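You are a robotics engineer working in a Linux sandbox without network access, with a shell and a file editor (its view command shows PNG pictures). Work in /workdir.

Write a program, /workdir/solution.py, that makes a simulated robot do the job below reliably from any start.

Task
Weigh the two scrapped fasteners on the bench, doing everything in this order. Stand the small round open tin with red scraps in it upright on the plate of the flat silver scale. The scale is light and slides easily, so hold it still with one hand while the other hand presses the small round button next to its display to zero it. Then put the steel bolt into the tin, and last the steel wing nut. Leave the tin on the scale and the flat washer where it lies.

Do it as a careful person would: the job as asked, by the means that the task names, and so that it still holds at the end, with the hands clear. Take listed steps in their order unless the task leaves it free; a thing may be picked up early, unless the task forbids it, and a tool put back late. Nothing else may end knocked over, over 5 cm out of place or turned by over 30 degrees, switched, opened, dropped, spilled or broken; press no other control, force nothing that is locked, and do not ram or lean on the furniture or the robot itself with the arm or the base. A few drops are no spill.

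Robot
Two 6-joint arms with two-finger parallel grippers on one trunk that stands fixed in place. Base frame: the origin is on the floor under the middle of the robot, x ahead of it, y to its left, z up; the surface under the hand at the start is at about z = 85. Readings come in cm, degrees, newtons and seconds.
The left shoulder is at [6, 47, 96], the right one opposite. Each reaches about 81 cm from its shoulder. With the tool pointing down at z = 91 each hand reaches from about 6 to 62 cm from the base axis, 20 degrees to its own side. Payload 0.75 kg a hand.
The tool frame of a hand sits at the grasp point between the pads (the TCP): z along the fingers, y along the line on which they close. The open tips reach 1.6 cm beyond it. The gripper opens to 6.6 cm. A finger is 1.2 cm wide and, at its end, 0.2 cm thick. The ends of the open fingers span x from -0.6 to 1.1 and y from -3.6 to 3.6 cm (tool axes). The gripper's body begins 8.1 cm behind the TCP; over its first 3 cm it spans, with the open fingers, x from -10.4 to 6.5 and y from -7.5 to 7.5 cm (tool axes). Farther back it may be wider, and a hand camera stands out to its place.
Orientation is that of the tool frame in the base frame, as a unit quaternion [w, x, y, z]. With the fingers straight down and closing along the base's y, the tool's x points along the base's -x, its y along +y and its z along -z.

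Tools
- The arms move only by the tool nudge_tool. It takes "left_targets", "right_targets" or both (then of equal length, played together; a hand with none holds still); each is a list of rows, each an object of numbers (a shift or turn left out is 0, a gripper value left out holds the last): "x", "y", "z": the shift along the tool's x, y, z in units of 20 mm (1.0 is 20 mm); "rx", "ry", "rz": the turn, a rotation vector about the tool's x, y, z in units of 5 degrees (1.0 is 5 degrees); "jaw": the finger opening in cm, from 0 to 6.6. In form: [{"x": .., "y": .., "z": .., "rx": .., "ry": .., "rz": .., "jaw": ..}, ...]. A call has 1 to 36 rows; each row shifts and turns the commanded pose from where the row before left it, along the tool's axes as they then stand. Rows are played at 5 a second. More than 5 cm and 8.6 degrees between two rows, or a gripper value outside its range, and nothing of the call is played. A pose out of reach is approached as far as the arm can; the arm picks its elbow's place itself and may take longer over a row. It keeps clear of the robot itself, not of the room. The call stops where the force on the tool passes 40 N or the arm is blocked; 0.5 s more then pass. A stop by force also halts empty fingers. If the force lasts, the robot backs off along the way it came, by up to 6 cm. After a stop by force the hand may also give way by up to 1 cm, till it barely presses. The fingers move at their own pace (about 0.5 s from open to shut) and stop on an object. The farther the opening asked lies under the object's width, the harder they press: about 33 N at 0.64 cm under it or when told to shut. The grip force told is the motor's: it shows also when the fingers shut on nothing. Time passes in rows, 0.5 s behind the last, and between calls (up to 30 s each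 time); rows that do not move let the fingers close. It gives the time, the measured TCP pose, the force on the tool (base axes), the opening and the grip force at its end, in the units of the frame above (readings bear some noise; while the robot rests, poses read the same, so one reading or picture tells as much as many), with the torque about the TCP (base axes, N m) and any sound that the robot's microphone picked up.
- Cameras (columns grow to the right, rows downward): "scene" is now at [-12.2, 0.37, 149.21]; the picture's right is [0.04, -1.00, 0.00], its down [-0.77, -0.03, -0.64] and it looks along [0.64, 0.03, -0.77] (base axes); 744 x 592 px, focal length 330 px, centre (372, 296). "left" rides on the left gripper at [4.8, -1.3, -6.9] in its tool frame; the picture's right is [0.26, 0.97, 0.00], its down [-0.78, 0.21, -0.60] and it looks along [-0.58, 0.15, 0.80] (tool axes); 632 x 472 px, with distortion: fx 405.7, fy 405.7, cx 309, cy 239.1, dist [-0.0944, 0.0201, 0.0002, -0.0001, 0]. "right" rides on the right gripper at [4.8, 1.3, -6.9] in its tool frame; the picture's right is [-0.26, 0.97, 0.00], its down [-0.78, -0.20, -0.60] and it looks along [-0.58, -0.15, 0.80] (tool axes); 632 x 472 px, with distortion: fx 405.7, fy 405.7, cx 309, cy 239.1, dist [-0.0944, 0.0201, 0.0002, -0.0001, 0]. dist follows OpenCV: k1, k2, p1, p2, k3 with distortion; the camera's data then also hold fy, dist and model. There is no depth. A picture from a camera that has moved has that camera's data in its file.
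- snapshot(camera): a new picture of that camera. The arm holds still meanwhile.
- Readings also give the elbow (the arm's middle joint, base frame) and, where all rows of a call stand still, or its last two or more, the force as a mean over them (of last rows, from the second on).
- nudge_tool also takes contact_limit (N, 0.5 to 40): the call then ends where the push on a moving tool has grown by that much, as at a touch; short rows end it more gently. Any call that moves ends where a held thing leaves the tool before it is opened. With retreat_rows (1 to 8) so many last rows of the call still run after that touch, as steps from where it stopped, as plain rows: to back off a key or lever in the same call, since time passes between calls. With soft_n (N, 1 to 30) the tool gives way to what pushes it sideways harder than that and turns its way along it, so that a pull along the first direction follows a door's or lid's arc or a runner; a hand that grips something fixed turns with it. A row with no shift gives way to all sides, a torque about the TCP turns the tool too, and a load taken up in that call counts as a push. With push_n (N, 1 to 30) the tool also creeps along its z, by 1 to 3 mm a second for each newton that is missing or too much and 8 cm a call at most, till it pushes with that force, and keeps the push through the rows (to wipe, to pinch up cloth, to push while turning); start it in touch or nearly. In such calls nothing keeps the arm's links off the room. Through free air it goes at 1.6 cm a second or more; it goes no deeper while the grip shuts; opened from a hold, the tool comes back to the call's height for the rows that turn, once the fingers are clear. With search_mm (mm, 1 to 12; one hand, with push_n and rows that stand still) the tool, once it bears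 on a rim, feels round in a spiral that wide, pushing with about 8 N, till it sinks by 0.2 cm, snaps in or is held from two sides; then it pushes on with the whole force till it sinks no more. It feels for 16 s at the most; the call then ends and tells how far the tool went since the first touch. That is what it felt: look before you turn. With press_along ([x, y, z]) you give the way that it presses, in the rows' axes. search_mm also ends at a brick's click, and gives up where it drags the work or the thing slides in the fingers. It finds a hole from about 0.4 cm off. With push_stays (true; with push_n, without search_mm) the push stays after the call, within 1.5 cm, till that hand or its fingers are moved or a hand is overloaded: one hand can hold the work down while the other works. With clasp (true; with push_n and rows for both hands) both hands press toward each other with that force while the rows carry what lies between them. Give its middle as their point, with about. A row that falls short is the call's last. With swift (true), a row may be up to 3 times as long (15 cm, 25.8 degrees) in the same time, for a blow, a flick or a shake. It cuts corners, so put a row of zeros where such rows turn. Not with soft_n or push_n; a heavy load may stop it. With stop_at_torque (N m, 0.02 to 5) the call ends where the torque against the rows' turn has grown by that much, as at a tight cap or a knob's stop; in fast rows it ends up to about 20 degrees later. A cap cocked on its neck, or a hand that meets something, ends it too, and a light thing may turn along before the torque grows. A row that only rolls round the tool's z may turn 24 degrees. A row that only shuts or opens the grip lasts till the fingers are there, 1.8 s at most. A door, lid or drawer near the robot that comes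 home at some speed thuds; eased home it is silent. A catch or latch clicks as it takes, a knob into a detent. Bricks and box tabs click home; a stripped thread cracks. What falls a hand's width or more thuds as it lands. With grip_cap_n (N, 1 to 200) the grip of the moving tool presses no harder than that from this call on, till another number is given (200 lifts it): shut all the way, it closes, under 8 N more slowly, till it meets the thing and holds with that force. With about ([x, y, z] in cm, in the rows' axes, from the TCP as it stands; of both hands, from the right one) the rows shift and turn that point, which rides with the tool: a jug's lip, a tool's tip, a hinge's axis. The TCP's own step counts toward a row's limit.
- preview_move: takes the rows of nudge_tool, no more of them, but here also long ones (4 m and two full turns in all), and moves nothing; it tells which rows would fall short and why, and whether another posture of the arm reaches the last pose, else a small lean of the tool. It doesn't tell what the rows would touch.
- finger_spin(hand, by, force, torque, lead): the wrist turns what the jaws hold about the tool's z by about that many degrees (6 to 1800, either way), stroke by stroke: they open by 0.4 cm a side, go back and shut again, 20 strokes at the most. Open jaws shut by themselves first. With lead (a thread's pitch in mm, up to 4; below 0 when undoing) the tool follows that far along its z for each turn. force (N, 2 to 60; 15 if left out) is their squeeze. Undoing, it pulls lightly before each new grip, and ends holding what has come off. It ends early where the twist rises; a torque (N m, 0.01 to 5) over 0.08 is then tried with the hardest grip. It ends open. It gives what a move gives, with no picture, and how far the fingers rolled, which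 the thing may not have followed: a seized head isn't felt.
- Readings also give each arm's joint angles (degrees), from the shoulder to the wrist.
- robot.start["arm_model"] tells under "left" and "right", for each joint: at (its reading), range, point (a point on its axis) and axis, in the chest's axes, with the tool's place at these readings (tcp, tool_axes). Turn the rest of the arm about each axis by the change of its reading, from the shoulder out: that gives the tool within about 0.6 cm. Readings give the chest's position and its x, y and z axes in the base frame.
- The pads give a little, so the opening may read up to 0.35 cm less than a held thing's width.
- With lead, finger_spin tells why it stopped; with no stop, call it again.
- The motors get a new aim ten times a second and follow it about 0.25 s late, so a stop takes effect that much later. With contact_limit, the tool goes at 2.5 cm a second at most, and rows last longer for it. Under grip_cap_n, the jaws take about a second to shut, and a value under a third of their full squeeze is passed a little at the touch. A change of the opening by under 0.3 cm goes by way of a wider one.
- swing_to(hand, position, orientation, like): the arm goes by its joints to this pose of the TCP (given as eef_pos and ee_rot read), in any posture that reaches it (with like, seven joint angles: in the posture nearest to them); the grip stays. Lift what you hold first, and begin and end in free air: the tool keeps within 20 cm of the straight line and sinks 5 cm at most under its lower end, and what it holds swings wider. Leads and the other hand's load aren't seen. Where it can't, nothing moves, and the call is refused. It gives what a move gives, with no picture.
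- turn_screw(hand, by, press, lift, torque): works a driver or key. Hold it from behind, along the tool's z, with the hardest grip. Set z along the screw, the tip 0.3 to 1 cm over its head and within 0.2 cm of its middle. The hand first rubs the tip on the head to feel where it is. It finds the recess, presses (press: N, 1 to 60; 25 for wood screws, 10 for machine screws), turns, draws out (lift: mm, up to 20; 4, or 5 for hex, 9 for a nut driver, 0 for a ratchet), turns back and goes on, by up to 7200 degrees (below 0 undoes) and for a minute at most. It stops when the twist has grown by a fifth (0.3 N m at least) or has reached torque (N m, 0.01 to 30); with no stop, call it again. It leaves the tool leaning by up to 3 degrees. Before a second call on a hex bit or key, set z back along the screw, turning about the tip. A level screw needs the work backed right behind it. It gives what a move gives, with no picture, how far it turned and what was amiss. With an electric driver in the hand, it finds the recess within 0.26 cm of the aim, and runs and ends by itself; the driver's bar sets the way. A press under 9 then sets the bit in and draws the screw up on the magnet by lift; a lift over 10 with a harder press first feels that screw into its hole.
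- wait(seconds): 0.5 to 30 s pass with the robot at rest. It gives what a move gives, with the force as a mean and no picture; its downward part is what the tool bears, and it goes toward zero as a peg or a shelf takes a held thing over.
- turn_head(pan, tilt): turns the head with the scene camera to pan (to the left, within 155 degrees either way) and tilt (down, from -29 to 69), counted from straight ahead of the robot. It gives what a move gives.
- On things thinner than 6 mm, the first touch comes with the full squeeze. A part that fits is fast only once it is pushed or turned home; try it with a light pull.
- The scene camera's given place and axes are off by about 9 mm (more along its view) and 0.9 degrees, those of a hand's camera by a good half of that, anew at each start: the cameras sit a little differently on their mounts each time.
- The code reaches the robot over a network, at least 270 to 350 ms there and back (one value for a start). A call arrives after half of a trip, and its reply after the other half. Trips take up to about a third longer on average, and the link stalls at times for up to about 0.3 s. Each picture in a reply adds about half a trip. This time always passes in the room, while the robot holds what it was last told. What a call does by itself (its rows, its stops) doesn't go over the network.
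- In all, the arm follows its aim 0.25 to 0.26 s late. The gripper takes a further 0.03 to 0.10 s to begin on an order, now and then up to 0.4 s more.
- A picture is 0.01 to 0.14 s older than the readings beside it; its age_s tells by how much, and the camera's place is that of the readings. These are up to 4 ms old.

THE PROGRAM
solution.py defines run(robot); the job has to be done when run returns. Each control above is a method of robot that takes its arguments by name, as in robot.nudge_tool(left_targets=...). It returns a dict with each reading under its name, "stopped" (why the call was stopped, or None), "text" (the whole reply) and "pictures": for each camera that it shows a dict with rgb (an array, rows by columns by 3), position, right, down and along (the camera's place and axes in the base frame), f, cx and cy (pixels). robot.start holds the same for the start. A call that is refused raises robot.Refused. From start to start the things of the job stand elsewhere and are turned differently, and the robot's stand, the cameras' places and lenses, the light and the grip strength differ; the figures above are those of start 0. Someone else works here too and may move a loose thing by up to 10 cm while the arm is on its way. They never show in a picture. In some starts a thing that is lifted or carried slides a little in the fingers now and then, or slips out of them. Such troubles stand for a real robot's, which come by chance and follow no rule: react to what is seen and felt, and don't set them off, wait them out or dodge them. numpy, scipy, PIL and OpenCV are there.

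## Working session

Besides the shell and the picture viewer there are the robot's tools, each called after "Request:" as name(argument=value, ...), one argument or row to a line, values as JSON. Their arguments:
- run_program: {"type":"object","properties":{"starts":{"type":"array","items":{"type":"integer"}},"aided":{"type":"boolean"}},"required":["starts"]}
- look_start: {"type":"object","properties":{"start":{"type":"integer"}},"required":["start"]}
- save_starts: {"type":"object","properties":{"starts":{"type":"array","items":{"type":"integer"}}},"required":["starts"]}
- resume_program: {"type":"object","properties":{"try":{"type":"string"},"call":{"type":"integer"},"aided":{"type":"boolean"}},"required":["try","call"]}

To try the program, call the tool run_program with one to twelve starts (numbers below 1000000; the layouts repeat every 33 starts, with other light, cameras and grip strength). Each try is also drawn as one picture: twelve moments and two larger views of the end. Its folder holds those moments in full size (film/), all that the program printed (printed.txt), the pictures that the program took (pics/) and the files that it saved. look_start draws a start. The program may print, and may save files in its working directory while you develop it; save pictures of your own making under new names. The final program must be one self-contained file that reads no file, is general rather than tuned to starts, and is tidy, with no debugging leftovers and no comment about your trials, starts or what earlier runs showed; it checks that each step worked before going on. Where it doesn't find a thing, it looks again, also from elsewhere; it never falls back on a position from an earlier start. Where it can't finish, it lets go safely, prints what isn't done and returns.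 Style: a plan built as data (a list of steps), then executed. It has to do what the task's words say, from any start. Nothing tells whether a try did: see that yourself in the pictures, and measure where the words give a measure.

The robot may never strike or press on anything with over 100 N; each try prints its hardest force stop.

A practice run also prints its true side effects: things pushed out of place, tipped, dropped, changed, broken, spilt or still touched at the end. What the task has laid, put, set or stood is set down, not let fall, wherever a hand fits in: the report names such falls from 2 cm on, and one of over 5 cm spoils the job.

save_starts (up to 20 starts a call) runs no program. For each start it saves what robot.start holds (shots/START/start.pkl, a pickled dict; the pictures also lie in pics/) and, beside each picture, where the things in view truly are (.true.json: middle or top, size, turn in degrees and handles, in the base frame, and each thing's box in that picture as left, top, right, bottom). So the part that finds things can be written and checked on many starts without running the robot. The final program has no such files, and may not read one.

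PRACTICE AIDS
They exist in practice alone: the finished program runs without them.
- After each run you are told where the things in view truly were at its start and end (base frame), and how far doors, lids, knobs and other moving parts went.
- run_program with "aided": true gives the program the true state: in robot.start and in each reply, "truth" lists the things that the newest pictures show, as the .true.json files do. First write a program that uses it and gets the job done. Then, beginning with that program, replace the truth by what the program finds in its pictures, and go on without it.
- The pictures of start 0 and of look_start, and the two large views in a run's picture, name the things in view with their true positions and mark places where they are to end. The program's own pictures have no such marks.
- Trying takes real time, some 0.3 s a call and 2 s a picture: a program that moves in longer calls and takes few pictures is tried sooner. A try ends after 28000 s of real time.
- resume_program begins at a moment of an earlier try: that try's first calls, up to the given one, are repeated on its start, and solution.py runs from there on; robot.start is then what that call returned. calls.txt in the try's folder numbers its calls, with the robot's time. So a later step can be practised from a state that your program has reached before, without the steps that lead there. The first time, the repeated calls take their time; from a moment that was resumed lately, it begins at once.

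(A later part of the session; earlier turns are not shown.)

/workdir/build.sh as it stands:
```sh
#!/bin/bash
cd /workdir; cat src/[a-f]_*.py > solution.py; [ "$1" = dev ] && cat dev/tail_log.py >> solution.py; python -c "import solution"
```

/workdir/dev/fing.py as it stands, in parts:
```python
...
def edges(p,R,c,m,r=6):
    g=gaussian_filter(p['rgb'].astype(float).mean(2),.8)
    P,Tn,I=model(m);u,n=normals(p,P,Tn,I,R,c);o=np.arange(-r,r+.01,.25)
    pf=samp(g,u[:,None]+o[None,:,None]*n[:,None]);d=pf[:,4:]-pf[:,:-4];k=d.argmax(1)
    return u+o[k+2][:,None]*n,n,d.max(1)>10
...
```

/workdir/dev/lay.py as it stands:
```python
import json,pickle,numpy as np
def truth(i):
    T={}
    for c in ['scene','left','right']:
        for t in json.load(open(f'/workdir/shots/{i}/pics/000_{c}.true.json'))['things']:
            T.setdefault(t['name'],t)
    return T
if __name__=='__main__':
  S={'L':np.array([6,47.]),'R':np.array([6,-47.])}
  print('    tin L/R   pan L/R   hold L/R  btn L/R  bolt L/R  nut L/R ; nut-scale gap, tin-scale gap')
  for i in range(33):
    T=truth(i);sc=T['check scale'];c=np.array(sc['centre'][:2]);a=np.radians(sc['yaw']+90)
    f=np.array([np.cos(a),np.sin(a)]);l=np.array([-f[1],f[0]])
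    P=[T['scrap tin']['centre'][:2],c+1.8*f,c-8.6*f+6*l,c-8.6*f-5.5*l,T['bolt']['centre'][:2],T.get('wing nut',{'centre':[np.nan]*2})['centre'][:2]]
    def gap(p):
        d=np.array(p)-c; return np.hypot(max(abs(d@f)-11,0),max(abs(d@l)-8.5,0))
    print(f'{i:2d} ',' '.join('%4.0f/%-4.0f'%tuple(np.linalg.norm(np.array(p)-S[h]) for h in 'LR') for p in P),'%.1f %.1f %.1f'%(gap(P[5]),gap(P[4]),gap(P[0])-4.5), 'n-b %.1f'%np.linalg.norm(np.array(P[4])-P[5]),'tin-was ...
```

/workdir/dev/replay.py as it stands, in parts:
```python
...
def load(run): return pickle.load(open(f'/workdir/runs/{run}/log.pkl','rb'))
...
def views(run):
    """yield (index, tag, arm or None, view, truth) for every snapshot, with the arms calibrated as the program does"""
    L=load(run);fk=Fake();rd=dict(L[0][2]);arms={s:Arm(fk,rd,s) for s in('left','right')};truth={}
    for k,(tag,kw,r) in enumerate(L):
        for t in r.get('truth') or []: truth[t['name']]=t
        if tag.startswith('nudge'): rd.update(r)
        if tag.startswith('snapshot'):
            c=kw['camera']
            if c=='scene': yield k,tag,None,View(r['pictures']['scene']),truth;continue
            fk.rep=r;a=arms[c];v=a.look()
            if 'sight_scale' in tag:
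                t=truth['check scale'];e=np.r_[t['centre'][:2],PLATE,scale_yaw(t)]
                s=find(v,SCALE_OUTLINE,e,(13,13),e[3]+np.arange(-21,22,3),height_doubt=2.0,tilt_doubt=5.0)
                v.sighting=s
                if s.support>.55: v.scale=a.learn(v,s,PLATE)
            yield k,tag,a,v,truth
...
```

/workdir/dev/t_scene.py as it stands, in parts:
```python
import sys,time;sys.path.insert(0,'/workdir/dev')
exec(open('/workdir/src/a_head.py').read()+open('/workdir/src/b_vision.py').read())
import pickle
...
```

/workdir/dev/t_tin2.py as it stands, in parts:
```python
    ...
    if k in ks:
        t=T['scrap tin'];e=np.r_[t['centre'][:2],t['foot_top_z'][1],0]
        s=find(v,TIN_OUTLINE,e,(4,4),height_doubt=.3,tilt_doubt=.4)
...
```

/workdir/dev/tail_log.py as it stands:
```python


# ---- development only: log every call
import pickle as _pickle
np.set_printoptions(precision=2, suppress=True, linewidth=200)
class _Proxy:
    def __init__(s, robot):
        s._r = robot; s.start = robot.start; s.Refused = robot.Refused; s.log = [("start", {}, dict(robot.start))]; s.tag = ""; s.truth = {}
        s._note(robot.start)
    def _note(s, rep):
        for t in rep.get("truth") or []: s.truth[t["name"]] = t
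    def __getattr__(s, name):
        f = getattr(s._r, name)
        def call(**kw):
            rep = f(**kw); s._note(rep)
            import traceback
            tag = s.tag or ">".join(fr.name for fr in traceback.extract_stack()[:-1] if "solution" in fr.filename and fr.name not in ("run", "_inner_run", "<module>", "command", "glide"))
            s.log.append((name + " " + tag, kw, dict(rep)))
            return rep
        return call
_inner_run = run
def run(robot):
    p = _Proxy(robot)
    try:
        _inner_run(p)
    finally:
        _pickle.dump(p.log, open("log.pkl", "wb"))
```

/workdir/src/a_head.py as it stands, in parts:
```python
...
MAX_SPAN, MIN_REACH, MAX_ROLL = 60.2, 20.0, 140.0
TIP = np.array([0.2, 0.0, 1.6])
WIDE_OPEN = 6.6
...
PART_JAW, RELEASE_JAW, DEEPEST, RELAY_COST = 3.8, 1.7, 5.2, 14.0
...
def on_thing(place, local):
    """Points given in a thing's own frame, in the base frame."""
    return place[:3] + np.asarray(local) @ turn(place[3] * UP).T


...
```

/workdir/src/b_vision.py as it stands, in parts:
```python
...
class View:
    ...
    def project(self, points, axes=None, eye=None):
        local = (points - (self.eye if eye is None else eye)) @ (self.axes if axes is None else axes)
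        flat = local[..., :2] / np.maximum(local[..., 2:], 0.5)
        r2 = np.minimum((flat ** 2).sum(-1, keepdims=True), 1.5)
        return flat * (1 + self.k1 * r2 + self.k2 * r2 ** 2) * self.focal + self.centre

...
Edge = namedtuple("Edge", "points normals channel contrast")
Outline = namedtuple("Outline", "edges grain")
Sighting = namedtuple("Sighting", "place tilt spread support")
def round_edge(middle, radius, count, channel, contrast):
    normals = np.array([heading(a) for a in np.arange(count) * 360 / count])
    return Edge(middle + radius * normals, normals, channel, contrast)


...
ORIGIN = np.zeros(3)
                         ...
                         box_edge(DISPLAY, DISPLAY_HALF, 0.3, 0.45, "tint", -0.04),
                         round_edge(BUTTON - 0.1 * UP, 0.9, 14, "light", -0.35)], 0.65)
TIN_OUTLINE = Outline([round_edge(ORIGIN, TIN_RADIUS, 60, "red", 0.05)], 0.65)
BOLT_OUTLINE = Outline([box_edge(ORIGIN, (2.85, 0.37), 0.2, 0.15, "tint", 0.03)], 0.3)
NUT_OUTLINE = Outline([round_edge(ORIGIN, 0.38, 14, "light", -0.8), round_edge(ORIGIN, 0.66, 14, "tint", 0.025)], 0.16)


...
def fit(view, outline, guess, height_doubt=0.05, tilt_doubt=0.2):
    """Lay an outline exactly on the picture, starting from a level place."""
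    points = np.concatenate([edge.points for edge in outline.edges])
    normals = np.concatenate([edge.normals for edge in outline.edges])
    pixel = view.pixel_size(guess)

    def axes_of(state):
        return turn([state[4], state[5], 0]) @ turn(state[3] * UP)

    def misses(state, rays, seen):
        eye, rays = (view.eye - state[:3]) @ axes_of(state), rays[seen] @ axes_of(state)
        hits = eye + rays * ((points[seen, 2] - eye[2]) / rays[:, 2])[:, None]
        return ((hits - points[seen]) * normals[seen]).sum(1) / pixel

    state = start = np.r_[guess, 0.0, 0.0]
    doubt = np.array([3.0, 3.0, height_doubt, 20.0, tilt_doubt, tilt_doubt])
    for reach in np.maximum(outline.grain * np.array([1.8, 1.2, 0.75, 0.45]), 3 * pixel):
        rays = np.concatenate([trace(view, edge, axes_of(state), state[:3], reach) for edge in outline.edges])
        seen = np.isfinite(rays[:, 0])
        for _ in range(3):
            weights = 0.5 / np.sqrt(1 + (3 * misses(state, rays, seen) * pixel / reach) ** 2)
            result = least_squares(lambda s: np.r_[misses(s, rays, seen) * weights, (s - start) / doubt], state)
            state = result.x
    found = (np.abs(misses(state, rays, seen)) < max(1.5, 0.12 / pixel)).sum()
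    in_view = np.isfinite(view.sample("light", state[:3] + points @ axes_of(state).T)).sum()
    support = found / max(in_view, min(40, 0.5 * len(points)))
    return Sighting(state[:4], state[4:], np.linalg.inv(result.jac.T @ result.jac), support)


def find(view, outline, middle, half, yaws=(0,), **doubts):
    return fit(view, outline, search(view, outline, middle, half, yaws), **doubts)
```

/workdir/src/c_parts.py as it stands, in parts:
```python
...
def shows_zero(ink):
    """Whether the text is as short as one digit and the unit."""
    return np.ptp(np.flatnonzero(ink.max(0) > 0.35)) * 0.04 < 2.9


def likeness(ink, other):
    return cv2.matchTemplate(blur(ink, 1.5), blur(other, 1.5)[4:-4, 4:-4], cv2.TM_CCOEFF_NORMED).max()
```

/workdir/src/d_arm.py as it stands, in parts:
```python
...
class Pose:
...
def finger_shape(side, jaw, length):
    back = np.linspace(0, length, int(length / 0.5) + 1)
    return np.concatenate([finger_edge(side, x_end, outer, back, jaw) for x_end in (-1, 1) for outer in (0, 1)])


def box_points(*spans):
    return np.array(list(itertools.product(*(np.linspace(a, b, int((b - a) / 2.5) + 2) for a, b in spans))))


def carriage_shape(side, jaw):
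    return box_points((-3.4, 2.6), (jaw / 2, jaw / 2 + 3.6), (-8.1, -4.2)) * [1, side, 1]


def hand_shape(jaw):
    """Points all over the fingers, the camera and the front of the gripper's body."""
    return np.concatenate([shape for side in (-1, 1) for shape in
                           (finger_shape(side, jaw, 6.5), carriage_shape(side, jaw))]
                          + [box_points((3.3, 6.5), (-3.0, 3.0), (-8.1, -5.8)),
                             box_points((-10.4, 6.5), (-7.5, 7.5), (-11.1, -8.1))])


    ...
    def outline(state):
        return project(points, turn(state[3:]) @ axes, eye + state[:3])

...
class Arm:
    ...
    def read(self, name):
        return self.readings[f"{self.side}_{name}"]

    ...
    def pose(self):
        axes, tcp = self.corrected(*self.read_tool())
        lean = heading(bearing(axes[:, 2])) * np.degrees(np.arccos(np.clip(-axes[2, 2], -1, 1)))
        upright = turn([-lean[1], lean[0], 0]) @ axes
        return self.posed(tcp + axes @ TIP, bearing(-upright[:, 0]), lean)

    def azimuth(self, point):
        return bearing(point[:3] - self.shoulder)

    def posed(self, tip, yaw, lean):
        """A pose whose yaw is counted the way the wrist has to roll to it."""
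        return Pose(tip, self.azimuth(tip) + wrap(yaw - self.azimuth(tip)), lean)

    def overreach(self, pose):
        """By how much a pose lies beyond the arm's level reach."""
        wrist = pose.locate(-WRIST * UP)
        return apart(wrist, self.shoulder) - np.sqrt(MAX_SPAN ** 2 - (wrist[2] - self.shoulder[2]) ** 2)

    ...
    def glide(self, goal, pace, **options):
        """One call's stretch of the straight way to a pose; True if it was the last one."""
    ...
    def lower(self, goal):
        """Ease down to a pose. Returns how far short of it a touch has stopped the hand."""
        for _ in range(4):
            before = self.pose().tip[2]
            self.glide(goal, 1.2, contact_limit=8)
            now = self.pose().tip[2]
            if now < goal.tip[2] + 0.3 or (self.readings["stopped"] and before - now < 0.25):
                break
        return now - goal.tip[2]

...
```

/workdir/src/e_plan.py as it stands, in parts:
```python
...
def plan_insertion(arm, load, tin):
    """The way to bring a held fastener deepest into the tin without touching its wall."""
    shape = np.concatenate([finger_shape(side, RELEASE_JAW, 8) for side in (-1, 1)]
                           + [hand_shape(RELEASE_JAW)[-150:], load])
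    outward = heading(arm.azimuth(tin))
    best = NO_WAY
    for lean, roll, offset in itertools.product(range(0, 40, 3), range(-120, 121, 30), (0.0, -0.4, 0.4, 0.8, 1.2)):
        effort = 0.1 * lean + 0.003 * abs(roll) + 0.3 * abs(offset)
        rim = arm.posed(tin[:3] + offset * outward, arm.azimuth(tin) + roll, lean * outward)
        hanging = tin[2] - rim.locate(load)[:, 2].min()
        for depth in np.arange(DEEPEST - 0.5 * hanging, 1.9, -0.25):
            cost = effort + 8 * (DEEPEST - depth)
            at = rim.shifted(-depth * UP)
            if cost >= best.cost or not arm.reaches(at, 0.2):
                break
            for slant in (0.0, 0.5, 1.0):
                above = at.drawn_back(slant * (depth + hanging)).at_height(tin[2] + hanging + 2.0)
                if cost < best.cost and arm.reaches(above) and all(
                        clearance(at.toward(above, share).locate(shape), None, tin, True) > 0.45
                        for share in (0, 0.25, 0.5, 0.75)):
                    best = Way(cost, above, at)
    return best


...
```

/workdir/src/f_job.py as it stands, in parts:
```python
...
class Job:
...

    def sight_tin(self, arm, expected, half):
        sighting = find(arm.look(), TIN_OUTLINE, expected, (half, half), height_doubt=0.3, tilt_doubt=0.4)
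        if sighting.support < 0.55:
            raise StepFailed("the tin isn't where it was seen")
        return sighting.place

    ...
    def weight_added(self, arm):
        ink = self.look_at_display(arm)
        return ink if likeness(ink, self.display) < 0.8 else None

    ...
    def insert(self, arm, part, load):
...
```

View /workdir/pics/tin.png

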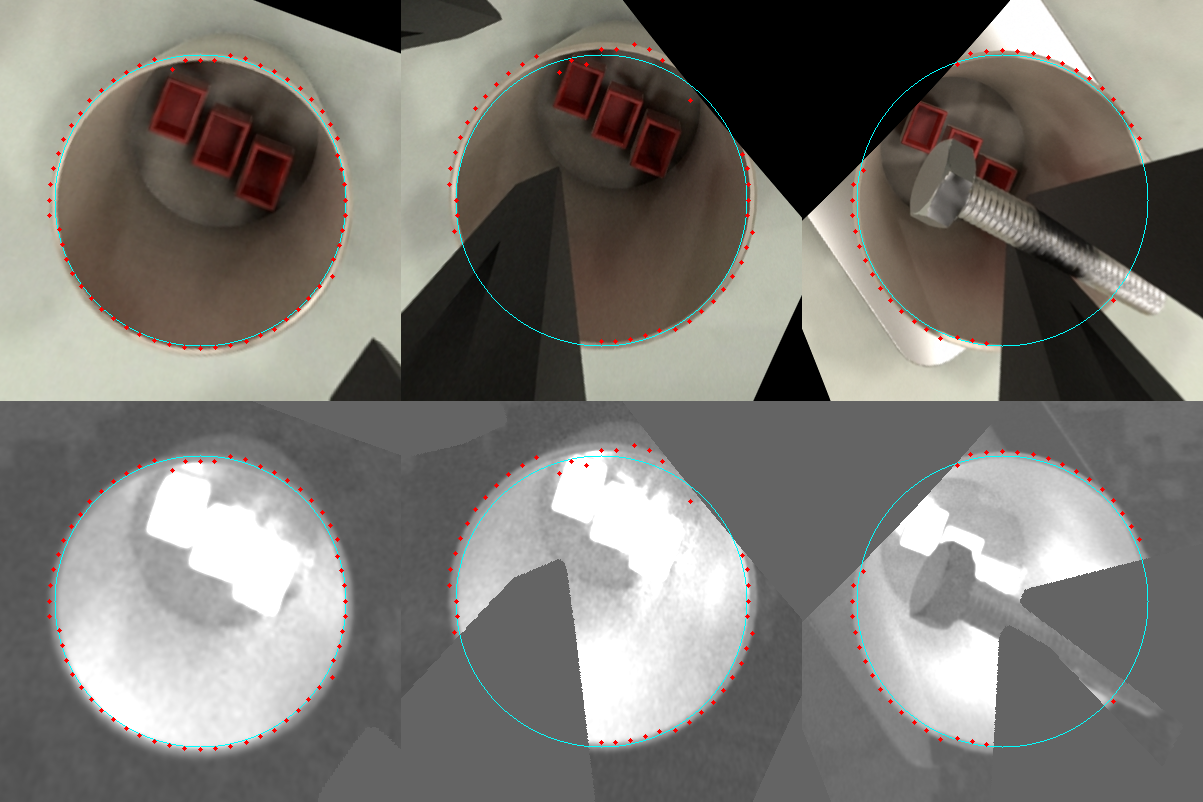

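```bash
cd /workdir && python - <<'E'
import re
def sub(f,a,b,n=1):
    s=open(f).read();assert s.count(a)>=1,(f,a);open(f,'w').write(s.replace(a,b) if n==0 else s.replace(a,b,n))
B,C,D,E_,F='src/b_vision.py','src/c_parts.py','src/d_arm.py','src/e_plan.py','src/f_job.py'
sub(B,'Outline = namedtuple("Outline", "edges grain")','Outline = namedtuple("Outline", "edges grain slack")')
sub(B,'"light", -0.35)], 0.65)','"light", -0.35)], 0.65, 0.12)')
sub(B,'"red", 0.05)], 0.65)','"red", 0.05)], 0.65, 0.22)')
sub(B,'"tint", 0.03)], 0.3)','"tint", 0.03)], 0.3, 0.12)')
sub(B,'''NUT_OUTLINE = Outline([round_edge(ORIGIN, 0.38, 14, "light", -0.8), round_edge(ORIGIN, 0.66, 14, "tint", 0.025)], 0.16)''',
'''NUT_OUTLINE = Outline([round_edge(ORIGIN, 0.38, 14, "light", -0.8),
                       round_edge(ORIGIN, 0.66, 14, "tint", 0.025)], 0.16, 0.12)''')
sub(B,'max(1.5, 0.12 / pixel)','max(1.5, outline.slack / pixel)')
sub(C,'* 0.04 < 2.9','* 0.04 < 3.3')
sub(F,'likeness(ink, self.display) < 0.8','likeness(ink, self.display) < 0.88')
sub(D,'''def hand_shape(jaw):
    """Points all over the fingers, the camera and the front of the gripper's body."""
    return np.concatenate([shape for side in (-1, 1) for shape in
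                           (finger_shape(side, jaw, 6.5), carriage_shape(side, jaw))]
                          + [box_points((3.3, 6.5), (-3.0, 3.0), (-8.1, -5.8)),
                             box_points((-10.4, 6.5), (-7.5, 7.5), (-11.1, -8.1))])
''','''def hand_shape(jaw):
    """Points all over the fingers, the camera and the front of the gripper's body."""
    return np.concatenate([shape for side in (-1, 1) for shape in
                           (finger_shape(side, jaw, 6.5), carriage_shape(side, jaw))]
                          + [box_points((3.3, 6.5), (-3.0, 3.0), (-8.1, -5.8)),
                             box_points((-10.4, 6.5), (-7.5, 7.5), (-8.1, -8.1))])
''')
sub(D,'''        for _ in range(4):
            before = self.pose().tip[2]
            self.glide(goal, 1.2, contact_limit=8)
            now = self.pose().tip[2]
            if now < goal.tip[2] + 0.3 or (self.readings["stopped"] and before - now < 0.25):
                break
''','''        for _ in range(7):
            before = self.pose().tip[2]
            self.glide(goal, 1.2, contact_limit=10)
            now = self.pose().tip[2]
            if now < goal.tip[2] + 0.3 or (before - now < 0.25 and self.read("contact_force")[2] > MAX_FRICTION):
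                break
''')
sub('src/a_head.py','TIP = np.array','MAX_FRICTION = 11.0\nTIP = np.array')
E
python - <<'E'
import sys;sys.path.insert(0,'/workdir/dev')
from replay import *
print(len(hand_shape(1.7)),len(box_points((-10.4, 6.5), (-7.5, 7.5), (-11.1, -8.1))))
print(finger_shape(1,1.7,8)[[16,33,50,67]],carriage_shape(1,1.7).min(0),carriage_shape(1,1.7).max(0))
E
cat dev/t_plan.py
```

```text
336 192
[[-3.13  1.63 -6.4 ]
 [-3.13  4.46 -6.4 ]
 [ 2.34  1.63 -6.4 ]
 [ 2.34  4.46 -6.4 ]] [-3.4   0.85 -8.1 ] [ 2.6   4.45 -4.2 ]
import sys,pickle,time;sys.path[:0]=['/workdir','/workdir/dev']
from solution import *
from lay import truth
class R: pass
for i in range(33):
    r=R();r.start=pickle.load(open(f'shots/{i}/start.pkl','rb'));j=Job(r);T=truth(i);t0=time.time()
    sc=T['check scale'];j.scale=np.r_[sc['centre'][:2],PLATE,sc['yaw']+90];j.tin=np.r_[T['scrap tin']['centre'][:2],92,0]
    j.ready=lambda a:0;j.park=lambda a:0;j.free_spot=lambda:np.array([30,0,85.,0])
    arm,goal=j.plan_tin_move();lean,a,b=plan_tin_carry(arm,j.tin,goal)
    out='%2d tin %s %s lean %s yaw %d>%d side %d'%(i,arm.side[0],'RELAY' if goal[2]<93 else '',lean,a[0],b[0],a[1])
    if goal[2]<93:j.tin=goal;arm,goal=j.plan_tin_move()
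    j.tin=goal
    out+=' hold %d press %d'%(plan_fingertip(j.left,j.scale,HOLD_SPOT,goal).cost,plan_fingertip(j.right,j.scale,BUTTON,goal).cost)
    for part in(BOLT,WING_NUT):
        if part.name not in T:continue
        pl=np.r_[T[part.name]['centre'][:2],85.8,T[part.name]['yaw']];arm,relay=j.choose_arm(part,pl)
        g=plan_part_grip(arm,part,pl,j.scale,goal);w=plan_insertion(j.other(arm) if relay else arm,held_shape(part,0 if relay else g.at.lean@heading(g.at.yaw)[:2]),goal)
        out+=' | %s%s g%d/%d in %d z%.1f'%(arm.side[0],' RELAY' if relay else '',np.linalg.norm(g.at.lean),g.cost,np.linalg.norm(w.at.lean),w.at.tip[2])
    print(out,'%.1fs'%(time.time()-t0))
```

```bash
cd /workdir && cat > dev/ed.py <<'E'
A,B,C,D,P,F=['/workdir/src/%s.py'%n for n in('a_head','b_vision','c_parts','d_arm','e_plan','f_job')]
def sub(f,a,b):
    s=open(f).read();assert s.count(a)==1,(f,s.count(a),a);open(f,'w').write(s.replace(a,b))
E
python - <<'E'
import sys;sys.path.insert(0,'/workdir/dev')
from ed import *
sub(D,'''def hand_shape(jaw):
    """Points all over the fingers, the camera and the front of the gripper's body."""
    return np.concatenate([shape for side in (-1, 1) for shape in
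                           (finger_shape(side, jaw, 6.5), carriage_shape(side, jaw))]
                          + [box_points((3.3, 6.5), (-3.0, 3.0), (-8.1, -5.8)),
                             box_points((-10.4, 6.5), (-7.5, 7.5), (-8.1, -8.1))])
''','''def hand_shape(jaw):
    """Points all over the fingers, the camera and the front of the gripper's body."""
    return np.concatenate([finger_shape(-1, jaw, 8.0), finger_shape(1, jaw, 8.0),
                           box_points((3.3, 6.5), (-3.0, 3.0), (-8.1, -5.8)),
                           box_points((-10.4, 6.5), (-7.5, 7.5), (-11.1, -8.1))])
''')
sub(P,'''    shape = np.concatenate([finger_shape(side, RELEASE_JAW, 8) for side in (-1, 1)]
                           + [hand_shape(RELEASE_JAW)[-150:], load])
''','''    shape = np.concatenate([hand_shape(RELEASE_JAW), load])
''')
sub(P,'''        effort = 0.1 * lean + 0.003 * abs(roll) + 0.3 * abs(offset)
        rim = arm.posed(tin[:3] + offset * outward, arm.azimuth(tin) + roll, lean * outward)
''','''        rim = arm.posed(tin[:3] + offset * outward, arm.azimuth(tin) + roll, lean * outward)
        effort = 0.1 * lean + 0.003 * abs(roll) + 0.3 * abs(offset) + 0.8 * max(arm.overreach(rim) + 2.5, 0)
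''')
E
./build.sh dev && python dev/t_plan.py
```

```text
 0 tin l  lean 0 yaw -74>-95 side 1 hold 0 press 0 | r g0/0 in 0 z88.8 | r g0/0 in 0 z88.8 1.3s
 1 tin l RELAY lean 0 yaw -67>-72 side 1 hold 0 press 0 | r g0/0 in 12 z89.9 | r g0/0 in 14 z89.6 3.4s
 2 tin l  lean 0 yaw -69>-86 side 1 hold 0 press 0 | r g0/0 in 0 z88.8 | r g0/0 in 3 z88.9 1.4s
 3 tin l  lean 0 yaw -69>-121 side 1 hold 0 press 0 | r g0/0 in 9 z89.1 | r g0/0 in 12 z89.0 2.6s
 4 tin l  lean 0 yaw -68>-67 side 1 hold 0 press 0 | r RELAY g0/0 in 0 z88.8 | r RELAY g0/0 in 0 z88.8 1.8s
 5 tin l  lean 0 yaw -69>-76 side 1 hold 0 press 0 | r RELAY g0/0 in 5 z89.0 | r RELAY g0/0 in 9 z89.0 2.6s
 6 tin l RELAY lean 0 yaw -67>-72 side 1 hold 3 press 0 | r g0/0 in 12 z89.9 | r g0/0 in 15 z89.6 2.8s
 7 tin l  lean 0 yaw -75>-114 side 1 hold 0 press 0 | r g0/0 in 27 z91.0 | r g0/0 in 27 z90.5 3.9s
 8 tin l  lean 0 yaw -74>-67 side 1 hold 0 press 0 | r g0/0 in 5 z89.0 | r g0/0 in 2 z88.9 1.4s
 9 tin l  lean 0 yaw -69>-95 side 1 hold 0 press 0 | r g0/0 in 0 z88.8 | r g0/0 in 3 z88.9 1.4s
10 tin l  lean 0 yaw -67>-89 side 1 hold 0 press 0 | r g0/0 in 0 z88.8 | r g0/0 in 0 z88.8 1.3s
11 tin l  lean 0 yaw -70>-66 side 1 hold 0 press 0 | r RELAY g0/0 in 0 z88.8 | l g24/15 in 2 z88.9 1.7s
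12 tin l  lean 0 yaw -69>-76 side 1 hold 0 press 21 | l g4/2 in 9 z89.2 | l g0/0 in 12 z89.0 1.4s
13 tin l  lean 0 yaw -73>-74 side 1 hold 0 press 0 | r g0/0 in 6 z89.0 | r g0/0 in 9 z89.0 1.5s
14 tin l  lean 0 yaw -71>-69 side 1 hold 0 press 0 | l g0/0 in 6 z89.0 | r g0/0 in 18 z89.6 2.6s
15 tin l  lean 21 yaw -73>-76 side 1 hold 0 press 0 | r g0/0 in 24 z90.4 | r g23/28 in 24 z90.4 4.4s
16 tin l  lean 0 yaw -75>-92 side 1 hold 0 press 0 | l g0/0 in 12 z89.6 | l g23/12 in 12 z89.0 2.7s
17 tin l  lean 27 yaw -72>-74 side 1 hold 0 press 0 | r g0/0 in 30 z91.1 | r g0/0 in 30 z91.1 3.9s
18 tin l  lean 0 yaw -71>-91 side 1 hold 0 press 0 | r g0/0 in 0 z88.8 | r g0/0 in 0 z88.8 1.3s
19 tin l  lean 24 yaw -67>-68 side 1 hold 0 press 0 | r g0/0 in 18 z90.0 | r g0/0 in 15 z89.6 3.9s
20 tin l  lean 0 yaw 18>73 side -1 hold 0 press 0 | r RELAY g0/0 in 0 z88.8 | r RELAY g20/12 in 0 z88.8 1.7s
21 tin l  lean 0 yaw -75>-73 side 1 hold 0 press 0 | r g0/0 in 18 z90.0 | r g0/0 in 15 z89.6 2.7s
22 tin l  lean 0 yaw -72>-74 side 1 hold 0 press 0 | r RELAY g0/0 in 0 z88.8 | r RELAY g0/0 in 0 z88.8 1.3s
23 tin l  lean 0 yaw -71>-74 side 1 hold 0 press 0 | l g16/10 in 2 z88.9 0.5s
24 tin l  lean 0 yaw -70>-71 side 1 hold 0 press 0 | l g0/0 in 0 z88.8 | l g4/6 in 0 z88.9 0.7s
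25 tin l  lean 9 yaw -75>-88 side 1 hold 0 press 9 | l g8/4 in 18 z90.1 | r RELAY g0/0 in 18 z89.6 2.6s
26 tin l  lean 0 yaw -71>-107 side 1 hold 0 press 0 | r g0/0 in 23 z90.4 | r g3/3 in 21 z89.9 3.8s
27 tin l  lean 30 yaw -68>-71 side 1 hold 0 press 0 | r g0/0 in 9 z89.1 | r g0/0 in 9 z89.0 2.6s
28 tin l  lean 0 yaw -66>-79 side 1 hold 0 press 0 | r g0/0 in 18 z90.0 | r g4/6 in 15 z89.6 2.9s
29 tin l  lean 0 yaw -75>-119 side 1 hold 0 press 0 | r g0/0 in 18 z90.0 | r g0/0 in 18 z89.6 3.5s
30 tin l  lean 0 yaw -68>-69 side 1 hold 0 press 0 | r RELAY g0/0 in 0 z88.8 | r RELAY g0/0 in 0 z88.8 0.9s
31 tin l  lean 27 yaw -71>-80 side 1 hold 0 press 0 | r g0/0 in 12 z89.6 | r g0/0 in 12 z89.0 3.2s
32 tin l  lean 12 yaw -67>-100 side 1 hold 0 press 0 | r g0/0 in 0 z88.8 | r g0/0 in 0 z88.8 1.9s
```

Request:
run_program(
  starts=[67,81,93,70,78],
  aided=true,
)

```text
start 67: the program ran to its end; ended at 307 s after 186 calls; force stops 0; side effects: none; picture: runs/009_start67/film.png
truly, at the start (base frame, cm): scrap tin middle [38.5, 21.7, 88.5], turned 152.0 degrees; check scale pan top [53.0, -7.8, 86.8], turned -114.0 degrees; check scale middle [51.4, -7.1, 85.9], turned -114.0 degrees; check scale tare button middle [41.3, -8.6, 86.9], slid to -0.0 (shut 0.0, open 0.2); bolt middle [43.0, -34.7, 85.9], turned 7.0 degrees; wing nut middle [41.0, -44.2, 86.0], turned 140.0 degrees; washer middle [27.0, 5.6, 85.1], turned -90.0 degrees; used post cap middle [40.0, 23.2, 86.0], turned 152.0 degrees; right bench drawer middle [37.9, 10.0, 71.9], slid to 0.0 (shut 0.0, open 38.0)
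truly, at the end (base frame, cm): scrap tin middle [51.3, -7.9, 90.3], turned 164.0 degrees; check scale middle [51.4, -7.1, 85.9], turned -114.0 degrees; check scale tare button middle [41.3, -8.7, 86.9], slid to -0.0 (shut 0.0, open 0.2); wing nut middle [52.5, -7.1, 90.3], turned -134.0 degrees; dark tray middle [61.5, 53.0, 87.5], turned -88.0 degrees
truly, parts that move: check scale tare button slides from 0 (shut) to 2 (open) mm: -0 at the start, -0 to 2 on the way, -0 at the end; right bench drawer slides from 0 (shut) to 380 (open) mm: 0 at the start, 0 to 0 on the way, 0 at the end; lane dial turns from -135 (shut) to 135 (open) degrees: -135 at the start, -135 to -135 on the way, -135 at the end; direction dial turns from -40 (shut) to 40 (open) degrees: 40 at the start, 40 to 40 on the way, 40 at the end; power switch of the date coder turns from 8 (shut) to -8 (open) degrees: 8 at the start, 8 to 8 on the way, 8 at the end; clamp dial turns from -40 (shut) to 40 (open) degrees: -40 at the start, -40 to -40 on the way, -40 at the end; START key slides from 0 (shut) to 5 (open) mm: -0 at the start, -0 to -0 on the way, -0 at the end; STOP key slides from 0 (shut) to 5 (open) mm: -0 at the start, -0 to -0 on the way, -0 at the end
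Done: stand the tin on the scale
Done: hold the scale and zero it
Done: put the bolt into the tin
Done: put the wing nut into the tin
Done: leave the tin on the scale with the hands clear

start 81: the program ran to its end; ended at 96 s after 60 calls; force stops 0; side effects: none; picture: runs/009_start81/film.png
truly, at the start (base frame, cm): scrap tin middle [44.2, 22.2, 88.5], turned 97.0 degrees; check scale pan top [53.2, -0.7, 86.8], turned -78.0 degrees; check scale middle [51.4, -1.1, 85.9], turned -78.0 degrees; check scale tare button middle [44.2, -8.3, 86.9], slid to -0.0 (shut 0.0, open 0.2); bolt middle [35.2, -31.5, 85.9], turned -177.0 degrees; wing nut middle [62.9, -15.6, 86.0], turned 123.0 degrees; washer middle [35.9, 20.0, 85.1], turned -90.0 degrees; used post cap middle [44.2, 22.2, 86.0], turned 97.0 degrees; used post cap middle [46.3, 21.9, 86.0], turned 97.0 degrees; right bench drawer middle [42.9, 5.0, 71.9], slid to 0.0 (shut 0.0, open 38.0)
truly, at the end (base frame, cm): scrap tin middle [44.2, 22.2, 88.5], turned 97.0 degrees; check scale pan top [53.2, -0.7, 86.8], turned -78.0 degrees; check scale middle [51.4, -1.1, 85.9], turned -78.0 degrees; check scale tare button middle [44.2, -8.3, 86.9], slid to -0.0 (shut 0.0, open 0.2); bolt middle [35.2, -31.5, 85.9], turned -177.0 degrees; wing nut middle [62.9, -15.6, 86.0], turned 123.0 degrees; used post cap middle [42.1, 22.5, 86.0], turned 97.0 degrees; washer middle [35.9, 20.0, 85.1], turned -90.0 degrees; used post cap middle [44.2, 22.2, 86.0], turned 97.0 degrees; used post cap middle [46.3, 21.9, 86.0], turned 97.0 degrees
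truly, parts that move: check scale tare button slides from 0 (shut) to 2 (open) mm: -0 at the start, -0 to -0 on the way, -0 at the end; right bench drawer slides from 0 (shut) to 380 (open) mm: 0 at the start, 0 to 0 on the way, 0 at the end
Trying to stand the tin on the scale: the tin has been moved
Trying to stand the tin on the scale: the tin isn't where it was seen
Trying to stand the tin on the scale: the tin isn't where it was seen
Trying to stand the tin on the scale: the tin isn't where it was seen
Trying to stand the tin on the scale: the tin isn't where it was seen
Not done: stand the tin on the scale; hold the scale and zero it; put the bolt into the tin; put the wing nut into the tin; leave the tin on the scale with the hands clear

start 93: the program ran to its end; ended at 441 s after 260 calls; force stops 0; side effects: none; picture: runs/009_start93/film.png
truly, at the start (base frame, cm): scrap tin middle [30.9, 18.8, 88.5], turned -62.0 degrees; check scale pan top [49.8, -7.6, 86.8], turned -76.0 degrees; check scale middle [48.1, -8.0, 85.9], turned -76.0 degrees; check scale tare button middle [41.1, -15.4, 86.9], slid to -0.0 (shut 0.0, open 0.2); bolt middle [23.6, -20.8, 85.9], turned 9.0 degrees; wing nut middle [56.7, -29.5, 86.0], turned -135.0 degrees; washer middle [27.0, 7.7, 85.1], turned -90.0 degrees; used post cap middle [28.9, 18.4, 86.0], turned -62.0 degrees; used post cap middle [30.9, 18.8, 86.0], turned -62.0 degrees; used post cap middle [33.0, 19.2, 86.0], turned -62.0 degrees; right bench drawer middle [37.9, 0.0, 71.9], slid to 0.0 (shut 0.0, open 38.0)
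truly, at the end (base frame, cm): scrap tin middle [49.2, -6.0, 90.3], turned -70.0 degrees; check scale middle [48.1, -8.0, 85.9], turned -76.0 degrees; check scale tare button middle [41.1, -15.4, 86.9], slid to -0.0 (shut 0.0, open 0.2); wing nut middle [50.2, -5.4, 89.2], turned -135.0 degrees; dark tray middle [61.5, 43.0, 87.5], turned -89.0 degrees; sample battery middle [55.3, 76.4, 89.6], turned -88.0 degrees
truly, parts that move: check scale tare button slides from 0 (shut) to 2 (open) mm: -0 at the start, -0 to 2 on the way, -0 at the end; right bench drawer slides from 0 (shut) to 380 (open) mm: 0 at the start, 0 to 0 on the way, 0 at the end; lane dial turns from -135 (shut) to 135 (open) degrees: -135 at the start, -135 to -135 on the way, -135 at the end; power switch of the date coder turns from 8 (shut) to -8 (open) degrees: 8 at the start, 8 to 8 on the way, 8 at the end; direction dial turns from -40 (shut) to 40 (open) degrees: 40 at the start, 40 to 40 on the way, 40 at the end; START key slides from 0 (shut) to 5 (open) mm: -0 at the start, -0 to -0 on the way, -0 at the end; STOP key slides from 0 (shut) to 5 (open) mm: -0 at the start, -0 to -0 on the way, -0 at the end; clamp dial turns from -40 (shut) to 40 (open) degrees: -40 at the start, -40 to -40 on the way, -40 at the end
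Done: stand the tin on the scale
Done: hold the scale and zero it
Trying to put the bolt into the tin: the bolt isn't where it was seen
Trying to put the bolt into the tin: the bolt met something on its way into the tin
Done: put the bolt into the tin
Trying to put the wing nut into the tin: the wing nut met something on its way into the tin
Done: put the wing nut into the tin
Done: leave the tin on the scale with the hands clear

start 70: the program ran to its end; ended at 495 s after 278 calls; force stops 0; side effects: none; picture: runs/009_start70/film.png
truly, at the start (base frame, cm): scrap tin middle [38.4, 36.2, 88.5], turned 108.0 degrees; check scale pan top [37.9, 14.5, 86.8], turned -82.0 degrees; check scale middle [36.1, 14.2, 85.9], turned -82.0 degrees; check scale tare button middle [28.4, 7.5, 86.9], slid to -0.0 (shut 0.0, open 0.2); bolt middle [36.4, -22.1, 85.9], turned -82.0 degrees; wing nut middle [35.7, -14.7, 86.0], turned 43.0 degrees; washer middle [27.0, 31.3, 85.1], turned -90.0 degrees; used post cap middle [36.3, 36.2, 86.0], turned 108.0 degrees; used post cap middle [38.4, 36.2, 86.0], turned 108.0 degrees; used post cap middle [40.5, 36.2, 86.0], turned 108.0 degrees; right bench drawer middle [37.9, 5.0, 71.9], slid to 0.0 (shut 0.0, open 38.0); dark tray middle [61.5, 48.0, 87.5], turned -88.0 degrees
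truly, at the end (base frame, cm): scrap tin middle [37.3, 12.2, 90.3], turned 109.0 degrees; check scale middle [36.1, 14.2, 85.9], turned -82.0 degrees; check scale tare button middle [28.4, 7.5, 86.9], slid to -0.0 (shut 0.0, open 0.2); bolt middle [37.1, 13.1, 89.1], turned -53.0 degrees; wing nut middle [35.8, 12.0, 89.3], turned 160.0 degrees; washer middle [27.0, 31.3, 85.1], turned -90.0 degrees; dark tray middle [61.5, 48.0, 87.5], turned -88.0 degrees
truly, parts that move: check scale tare button slides from 0 (shut) to 2 (open) mm: -0 at the start, -0 to 2 on the way, -0 at the end; right bench drawer slides from 0 (shut) to 380 (open) mm: 0 at the start, 0 to 0 on the way, 0 at the end; lane dial turns from -135 (shut) to 135 (open) degrees: -135 at the start, -135 to -135 on the way, -135 at the end; direction dial turns from -40 (shut) to 40 (open) degrees: 40 at the start, 40 to 40 on the way, 40 at the end
Done: stand the tin on the scale
Done: hold the scale and zero it
Trying to put the bolt into the tin: the bolt isn't where it was seen
Trying to put the bolt into the tin: the bolt isn't where it was seen
Done: put the bolt into the tin
Trying to put the wing nut into the tin: the tin isn't where it was seen
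Done: put the wing nut into the tin
Done: leave the tin on the scale with the hands clear

start 78: the program ran to its end; ended at 690 s after 406 calls; force stops 2, the hardest at 40 N; side effects: nut dish bolt8 is still touched; scrap tin is still touched; picture: runs/009_start78/film.png
truly, at the start (base frame, cm): scrap tin middle [36.7, 41.6, 88.5], turned -8.0 degrees; check scale pan top [55.2, 12.7, 86.8], turned -88.0 degrees; check scale middle [53.4, 12.6, 85.9], turned -88.0 degrees; check scale tare button middle [45.0, 6.8, 86.9], slid to -0.0 (shut 0.0, open 0.2); bolt middle [26.1, -9.1, 85.9], turned -73.0 degrees; wing nut middle [36.9, 7.3, 86.0], turned 143.0 degrees; washer middle [27.0, 35.3, 85.1], turned -90.0 degrees; used post cap middle [35.8, 39.7, 86.0], turned -8.0 degrees; used post cap middle [36.7, 41.6, 86.0], turned -8.0 degrees; used post cap middle [37.6, 43.5, 86.0], turned -8.0 degrees; dark tray middle [61.5, 48.0, 87.5], turned -88.0 degrees
truly, at the end (base frame, cm): scrap tin middle [25.9, 52.1, 110.1], turned 146.0 degrees; check scale pan top [55.2, 12.7, 86.8], turned -88.0 degrees; check scale middle [53.4, 12.6, 85.9], turned -88.0 degrees; check scale tare button middle [45.0, 6.7, 86.9], slid to -0.0 (shut 0.0, open 0.2); bolt middle [24.1, 52.2, 108.7], turned -80.0 degrees; wing nut middle [26.3, 50.2, 107.3], turned -163.0 degrees; used post cap middle [25.7, 52.8, 107.7], turned 161.0 degrees; used post cap middle [24.1, 51.2, 107.0], turned 139.0 degrees; used post cap middle [27.8, 51.8, 107.3], turned 102.0 degrees; washer middle [27.0, 35.3, 85.1], turned -90.0 degrees; dark tray middle [61.5, 48.0, 87.5], turned -88.0 degrees
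truly, parts that move: check scale tare button slides from 0 (shut) to 2 (open) mm: -0 at the start, -0 to 2 on the way, -0 at the end; right bench drawer slides from 0 (shut) to 380 (open) mm: 0 at the start, 0 to 0 on the way, 0 at the end; power switch of the date coder turns from 8 (shut) to -8 (open) degrees: 8 at the start, 8 to 8 on the way, 8 at the end; lever of the date coder turns from 90 (shut) to 0 (open) degrees: 90 at the start, 90 to 90 on the way, 90 at the end; lane dial turns from -135 (shut) to 135 (open) degrees: -135 at the start, -135 to -135 on the way, -135 at the end; TEST key slides from 0 (shut) to 5 (open) mm: -0 at the start, -0 to -0 on the way, -0 at the end; power switch of the load tester turns from 8 (shut) to -8 (open) degrees: 8 at the start, 8 to 8 on the way, 8 at the end
Done: stand the tin on the scale
Done: hold the scale and zero it
Trying to put the bolt into the tin: the tin isn't where it was seen
While backing off: the left arm was stopped: stopped in row 2 (left hand): the force on the tool passed its limit at 40 N (the readings are from after the stop); the commanded pose is now the measured one
Trying to put the bolt into the tin: the tin isn't where it was seen
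Trying to put the bolt into the tin: the tin isn't where it was seen
Trying to put the bolt into the tin: the tin isn't where it was seen
Done: put the bolt into the tin
Trying to put the wing nut into the tin: the wing nut met something on its way into the tin
Trying to put the wing nut into the tin: the tin isn't where it was seen
Trying to put the wing nut into the tin: the tin isn't where it was seen
Trying to put the wing nut into the tin: the tin isn't where it was seen
Trying to put the wing nut into the tin: the tin isn't where it was seen
Not done: put the wing nut into the tin; leave the tin on the scale with the hands clear
```

```bash
cd /workdir && cat > dev/t_tin.py <<'E'
import sys;sys.path.insert(0,'/workdir/dev')
from replay import *
ims=[]
for spec in sys.argv[1:]:
  run,_,ks=spec.partition(':');ks=[int(x) for x in ks.split(',') if x];L=load(run)
  for k,tag,a,v,T in views(run):
    if 'sight_tin' in tag:
        t=T['scrap tin'];e=np.r_[t['centre'][:2],t['foot_top_z'][1],0]
        h=12 if np.linalg.norm(v.eye-e[:3])>19 else 4
        s=find(v,TIN_OUTLINE,e,(h,h),height_doubt=.3,tilt_doubt=.4)
        print(run[-2:],k,a.side[0],(s.place-e)[:3],'%.2f'%s.support,end=' | ')
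        if k not in ks: continue
        im=L[k][2]['pictures'][a.side]['rgb'][...,::-1].copy()
        for p in v.project(on_thing(s.place,TIN_OUTLINE.edges[0].points)): cv2.circle(im,tuple(int(x) for x in p),3,(0,255,0),-1)
        cv2.putText(im,run[-2:]+':'+str(k),(0,30),0,1,(255,0,255),2);ims.append(cv2.resize(im,None,fx=.6,fy=.6,interpolation=cv2.INTER_AREA))
  print()
if ims:
  while len(ims)%3: ims.append(ims[0]*0)
  cv2.imwrite('/workdir/pics/tin.png',np.vstack([np.hstack(ims[i:i+3]) for i in range(0,len(ims),3)]))
E
python dev/t_tin.py 009_start81 009_start70 009_start78 009_start93 009_start67
```

```text
81 10 l [-0.57 -0.34 -0.05] 0.93 | 81 14 l [ 1.96 -1.44 -1.09] 0.46 | 81 22 l [-0.65 -0.25 -0.02] 0.92 | 81 25 l [ 1.28 -1.38 -0.81] 0.52 | 81 32 l [-0.64 -0.27 -0.08] 0.93 | 81 36 l [ 1.78 -1.45 -0.81] 0.52 | 81 43 l [-0.67 -0.25 -0.01] 0.91 | 81 47 l [ 1.39 -1.36 -0.62] 0.52 | 81 53 l [-0.67 -0.25 -0.01] 0.91 | 81 56 l [ 0.18 -0.24  0.03] 0.94 | 
70 9 l [-0.27 -0.79  0.01] 0.92 | 70 13 l [-0.35 -0.81 -0.  ] 0.92 | 70 150 l [-0.13 -0.99 -0.01] 0.97 | 70 218 l [ 0.75 -2.47 -0.03] 0.33 | 70 258 l [ 0.57 -1.81  0.01] 0.33 | 
78 9 l [-0.4   0.03  0.03] 0.93 | 78 13 l [-0.4   0.33 -0.12] 0.90 | 78 96 l [ 1.3  -0.25 -0.1 ] 0.58 | 78 110 l [ 0.12  0.33 -0.19] 0.90 | 78 114 l [ 0.04  0.43 -0.01] 0.85 | 78 166 l [ 1.14 -0.14  0.02] 0.40 | 78 206 l [ 0.6  -0.07 -0.01] 0.63 | 78 247 l [ 1.16 -0.23 -0.03] 0.54 | 78 287 l [ 1.19 -0.17  0.05] 0.53 | 78 322 l [0.16 0.46 0.04] 0.91 | 78 371 l [ 0.19  0.45 -0.01] 0.83 | 78 389 r [-11.7 -11.7   0. ] 0.00 | 78 397 l [-2.02  1.43  0.01] 0.03 | 78 404 r [-11.7 -11.7   0. ] 0.00 | 
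93 9 l [-0.87 -0.7   0.01] 0.93 | 93 14 l [-0.92 -0.77  0.02] 0.87 | 93 106 r [0.79 1.38 0.01] 0.97 | 93 150 r [ 0.42  1.26 -0.03] 0.90 | 93 189 r [0.36 1.37 0.03] 0.97 | 93 243 r [ 0.22  1.34 -0.  ] 0.94 | 
67 10 l [-1.   -0.89  0.01] 0.90 | 67 14 l [-0.73 -0.82 -0.05] 0.84 | 67 41 r [ 0.35 -0.36  0.01] 0.92 | 67 45 r [-0.08 -0.15  0.  ] 0.92 | 67 131 r [ 0.25 -0.15  0.01] 0.87 | 67 168 r [ 0.14 -0.2   0.  ] 0.88 | 
```

```bash
cd /workdir && python dev/t_tin.py 009_start81:14,25,56 009_start70:150,218,258 009_start78:96,166,206,247,322,397 >/dev/null
```

```text
(no output)
```

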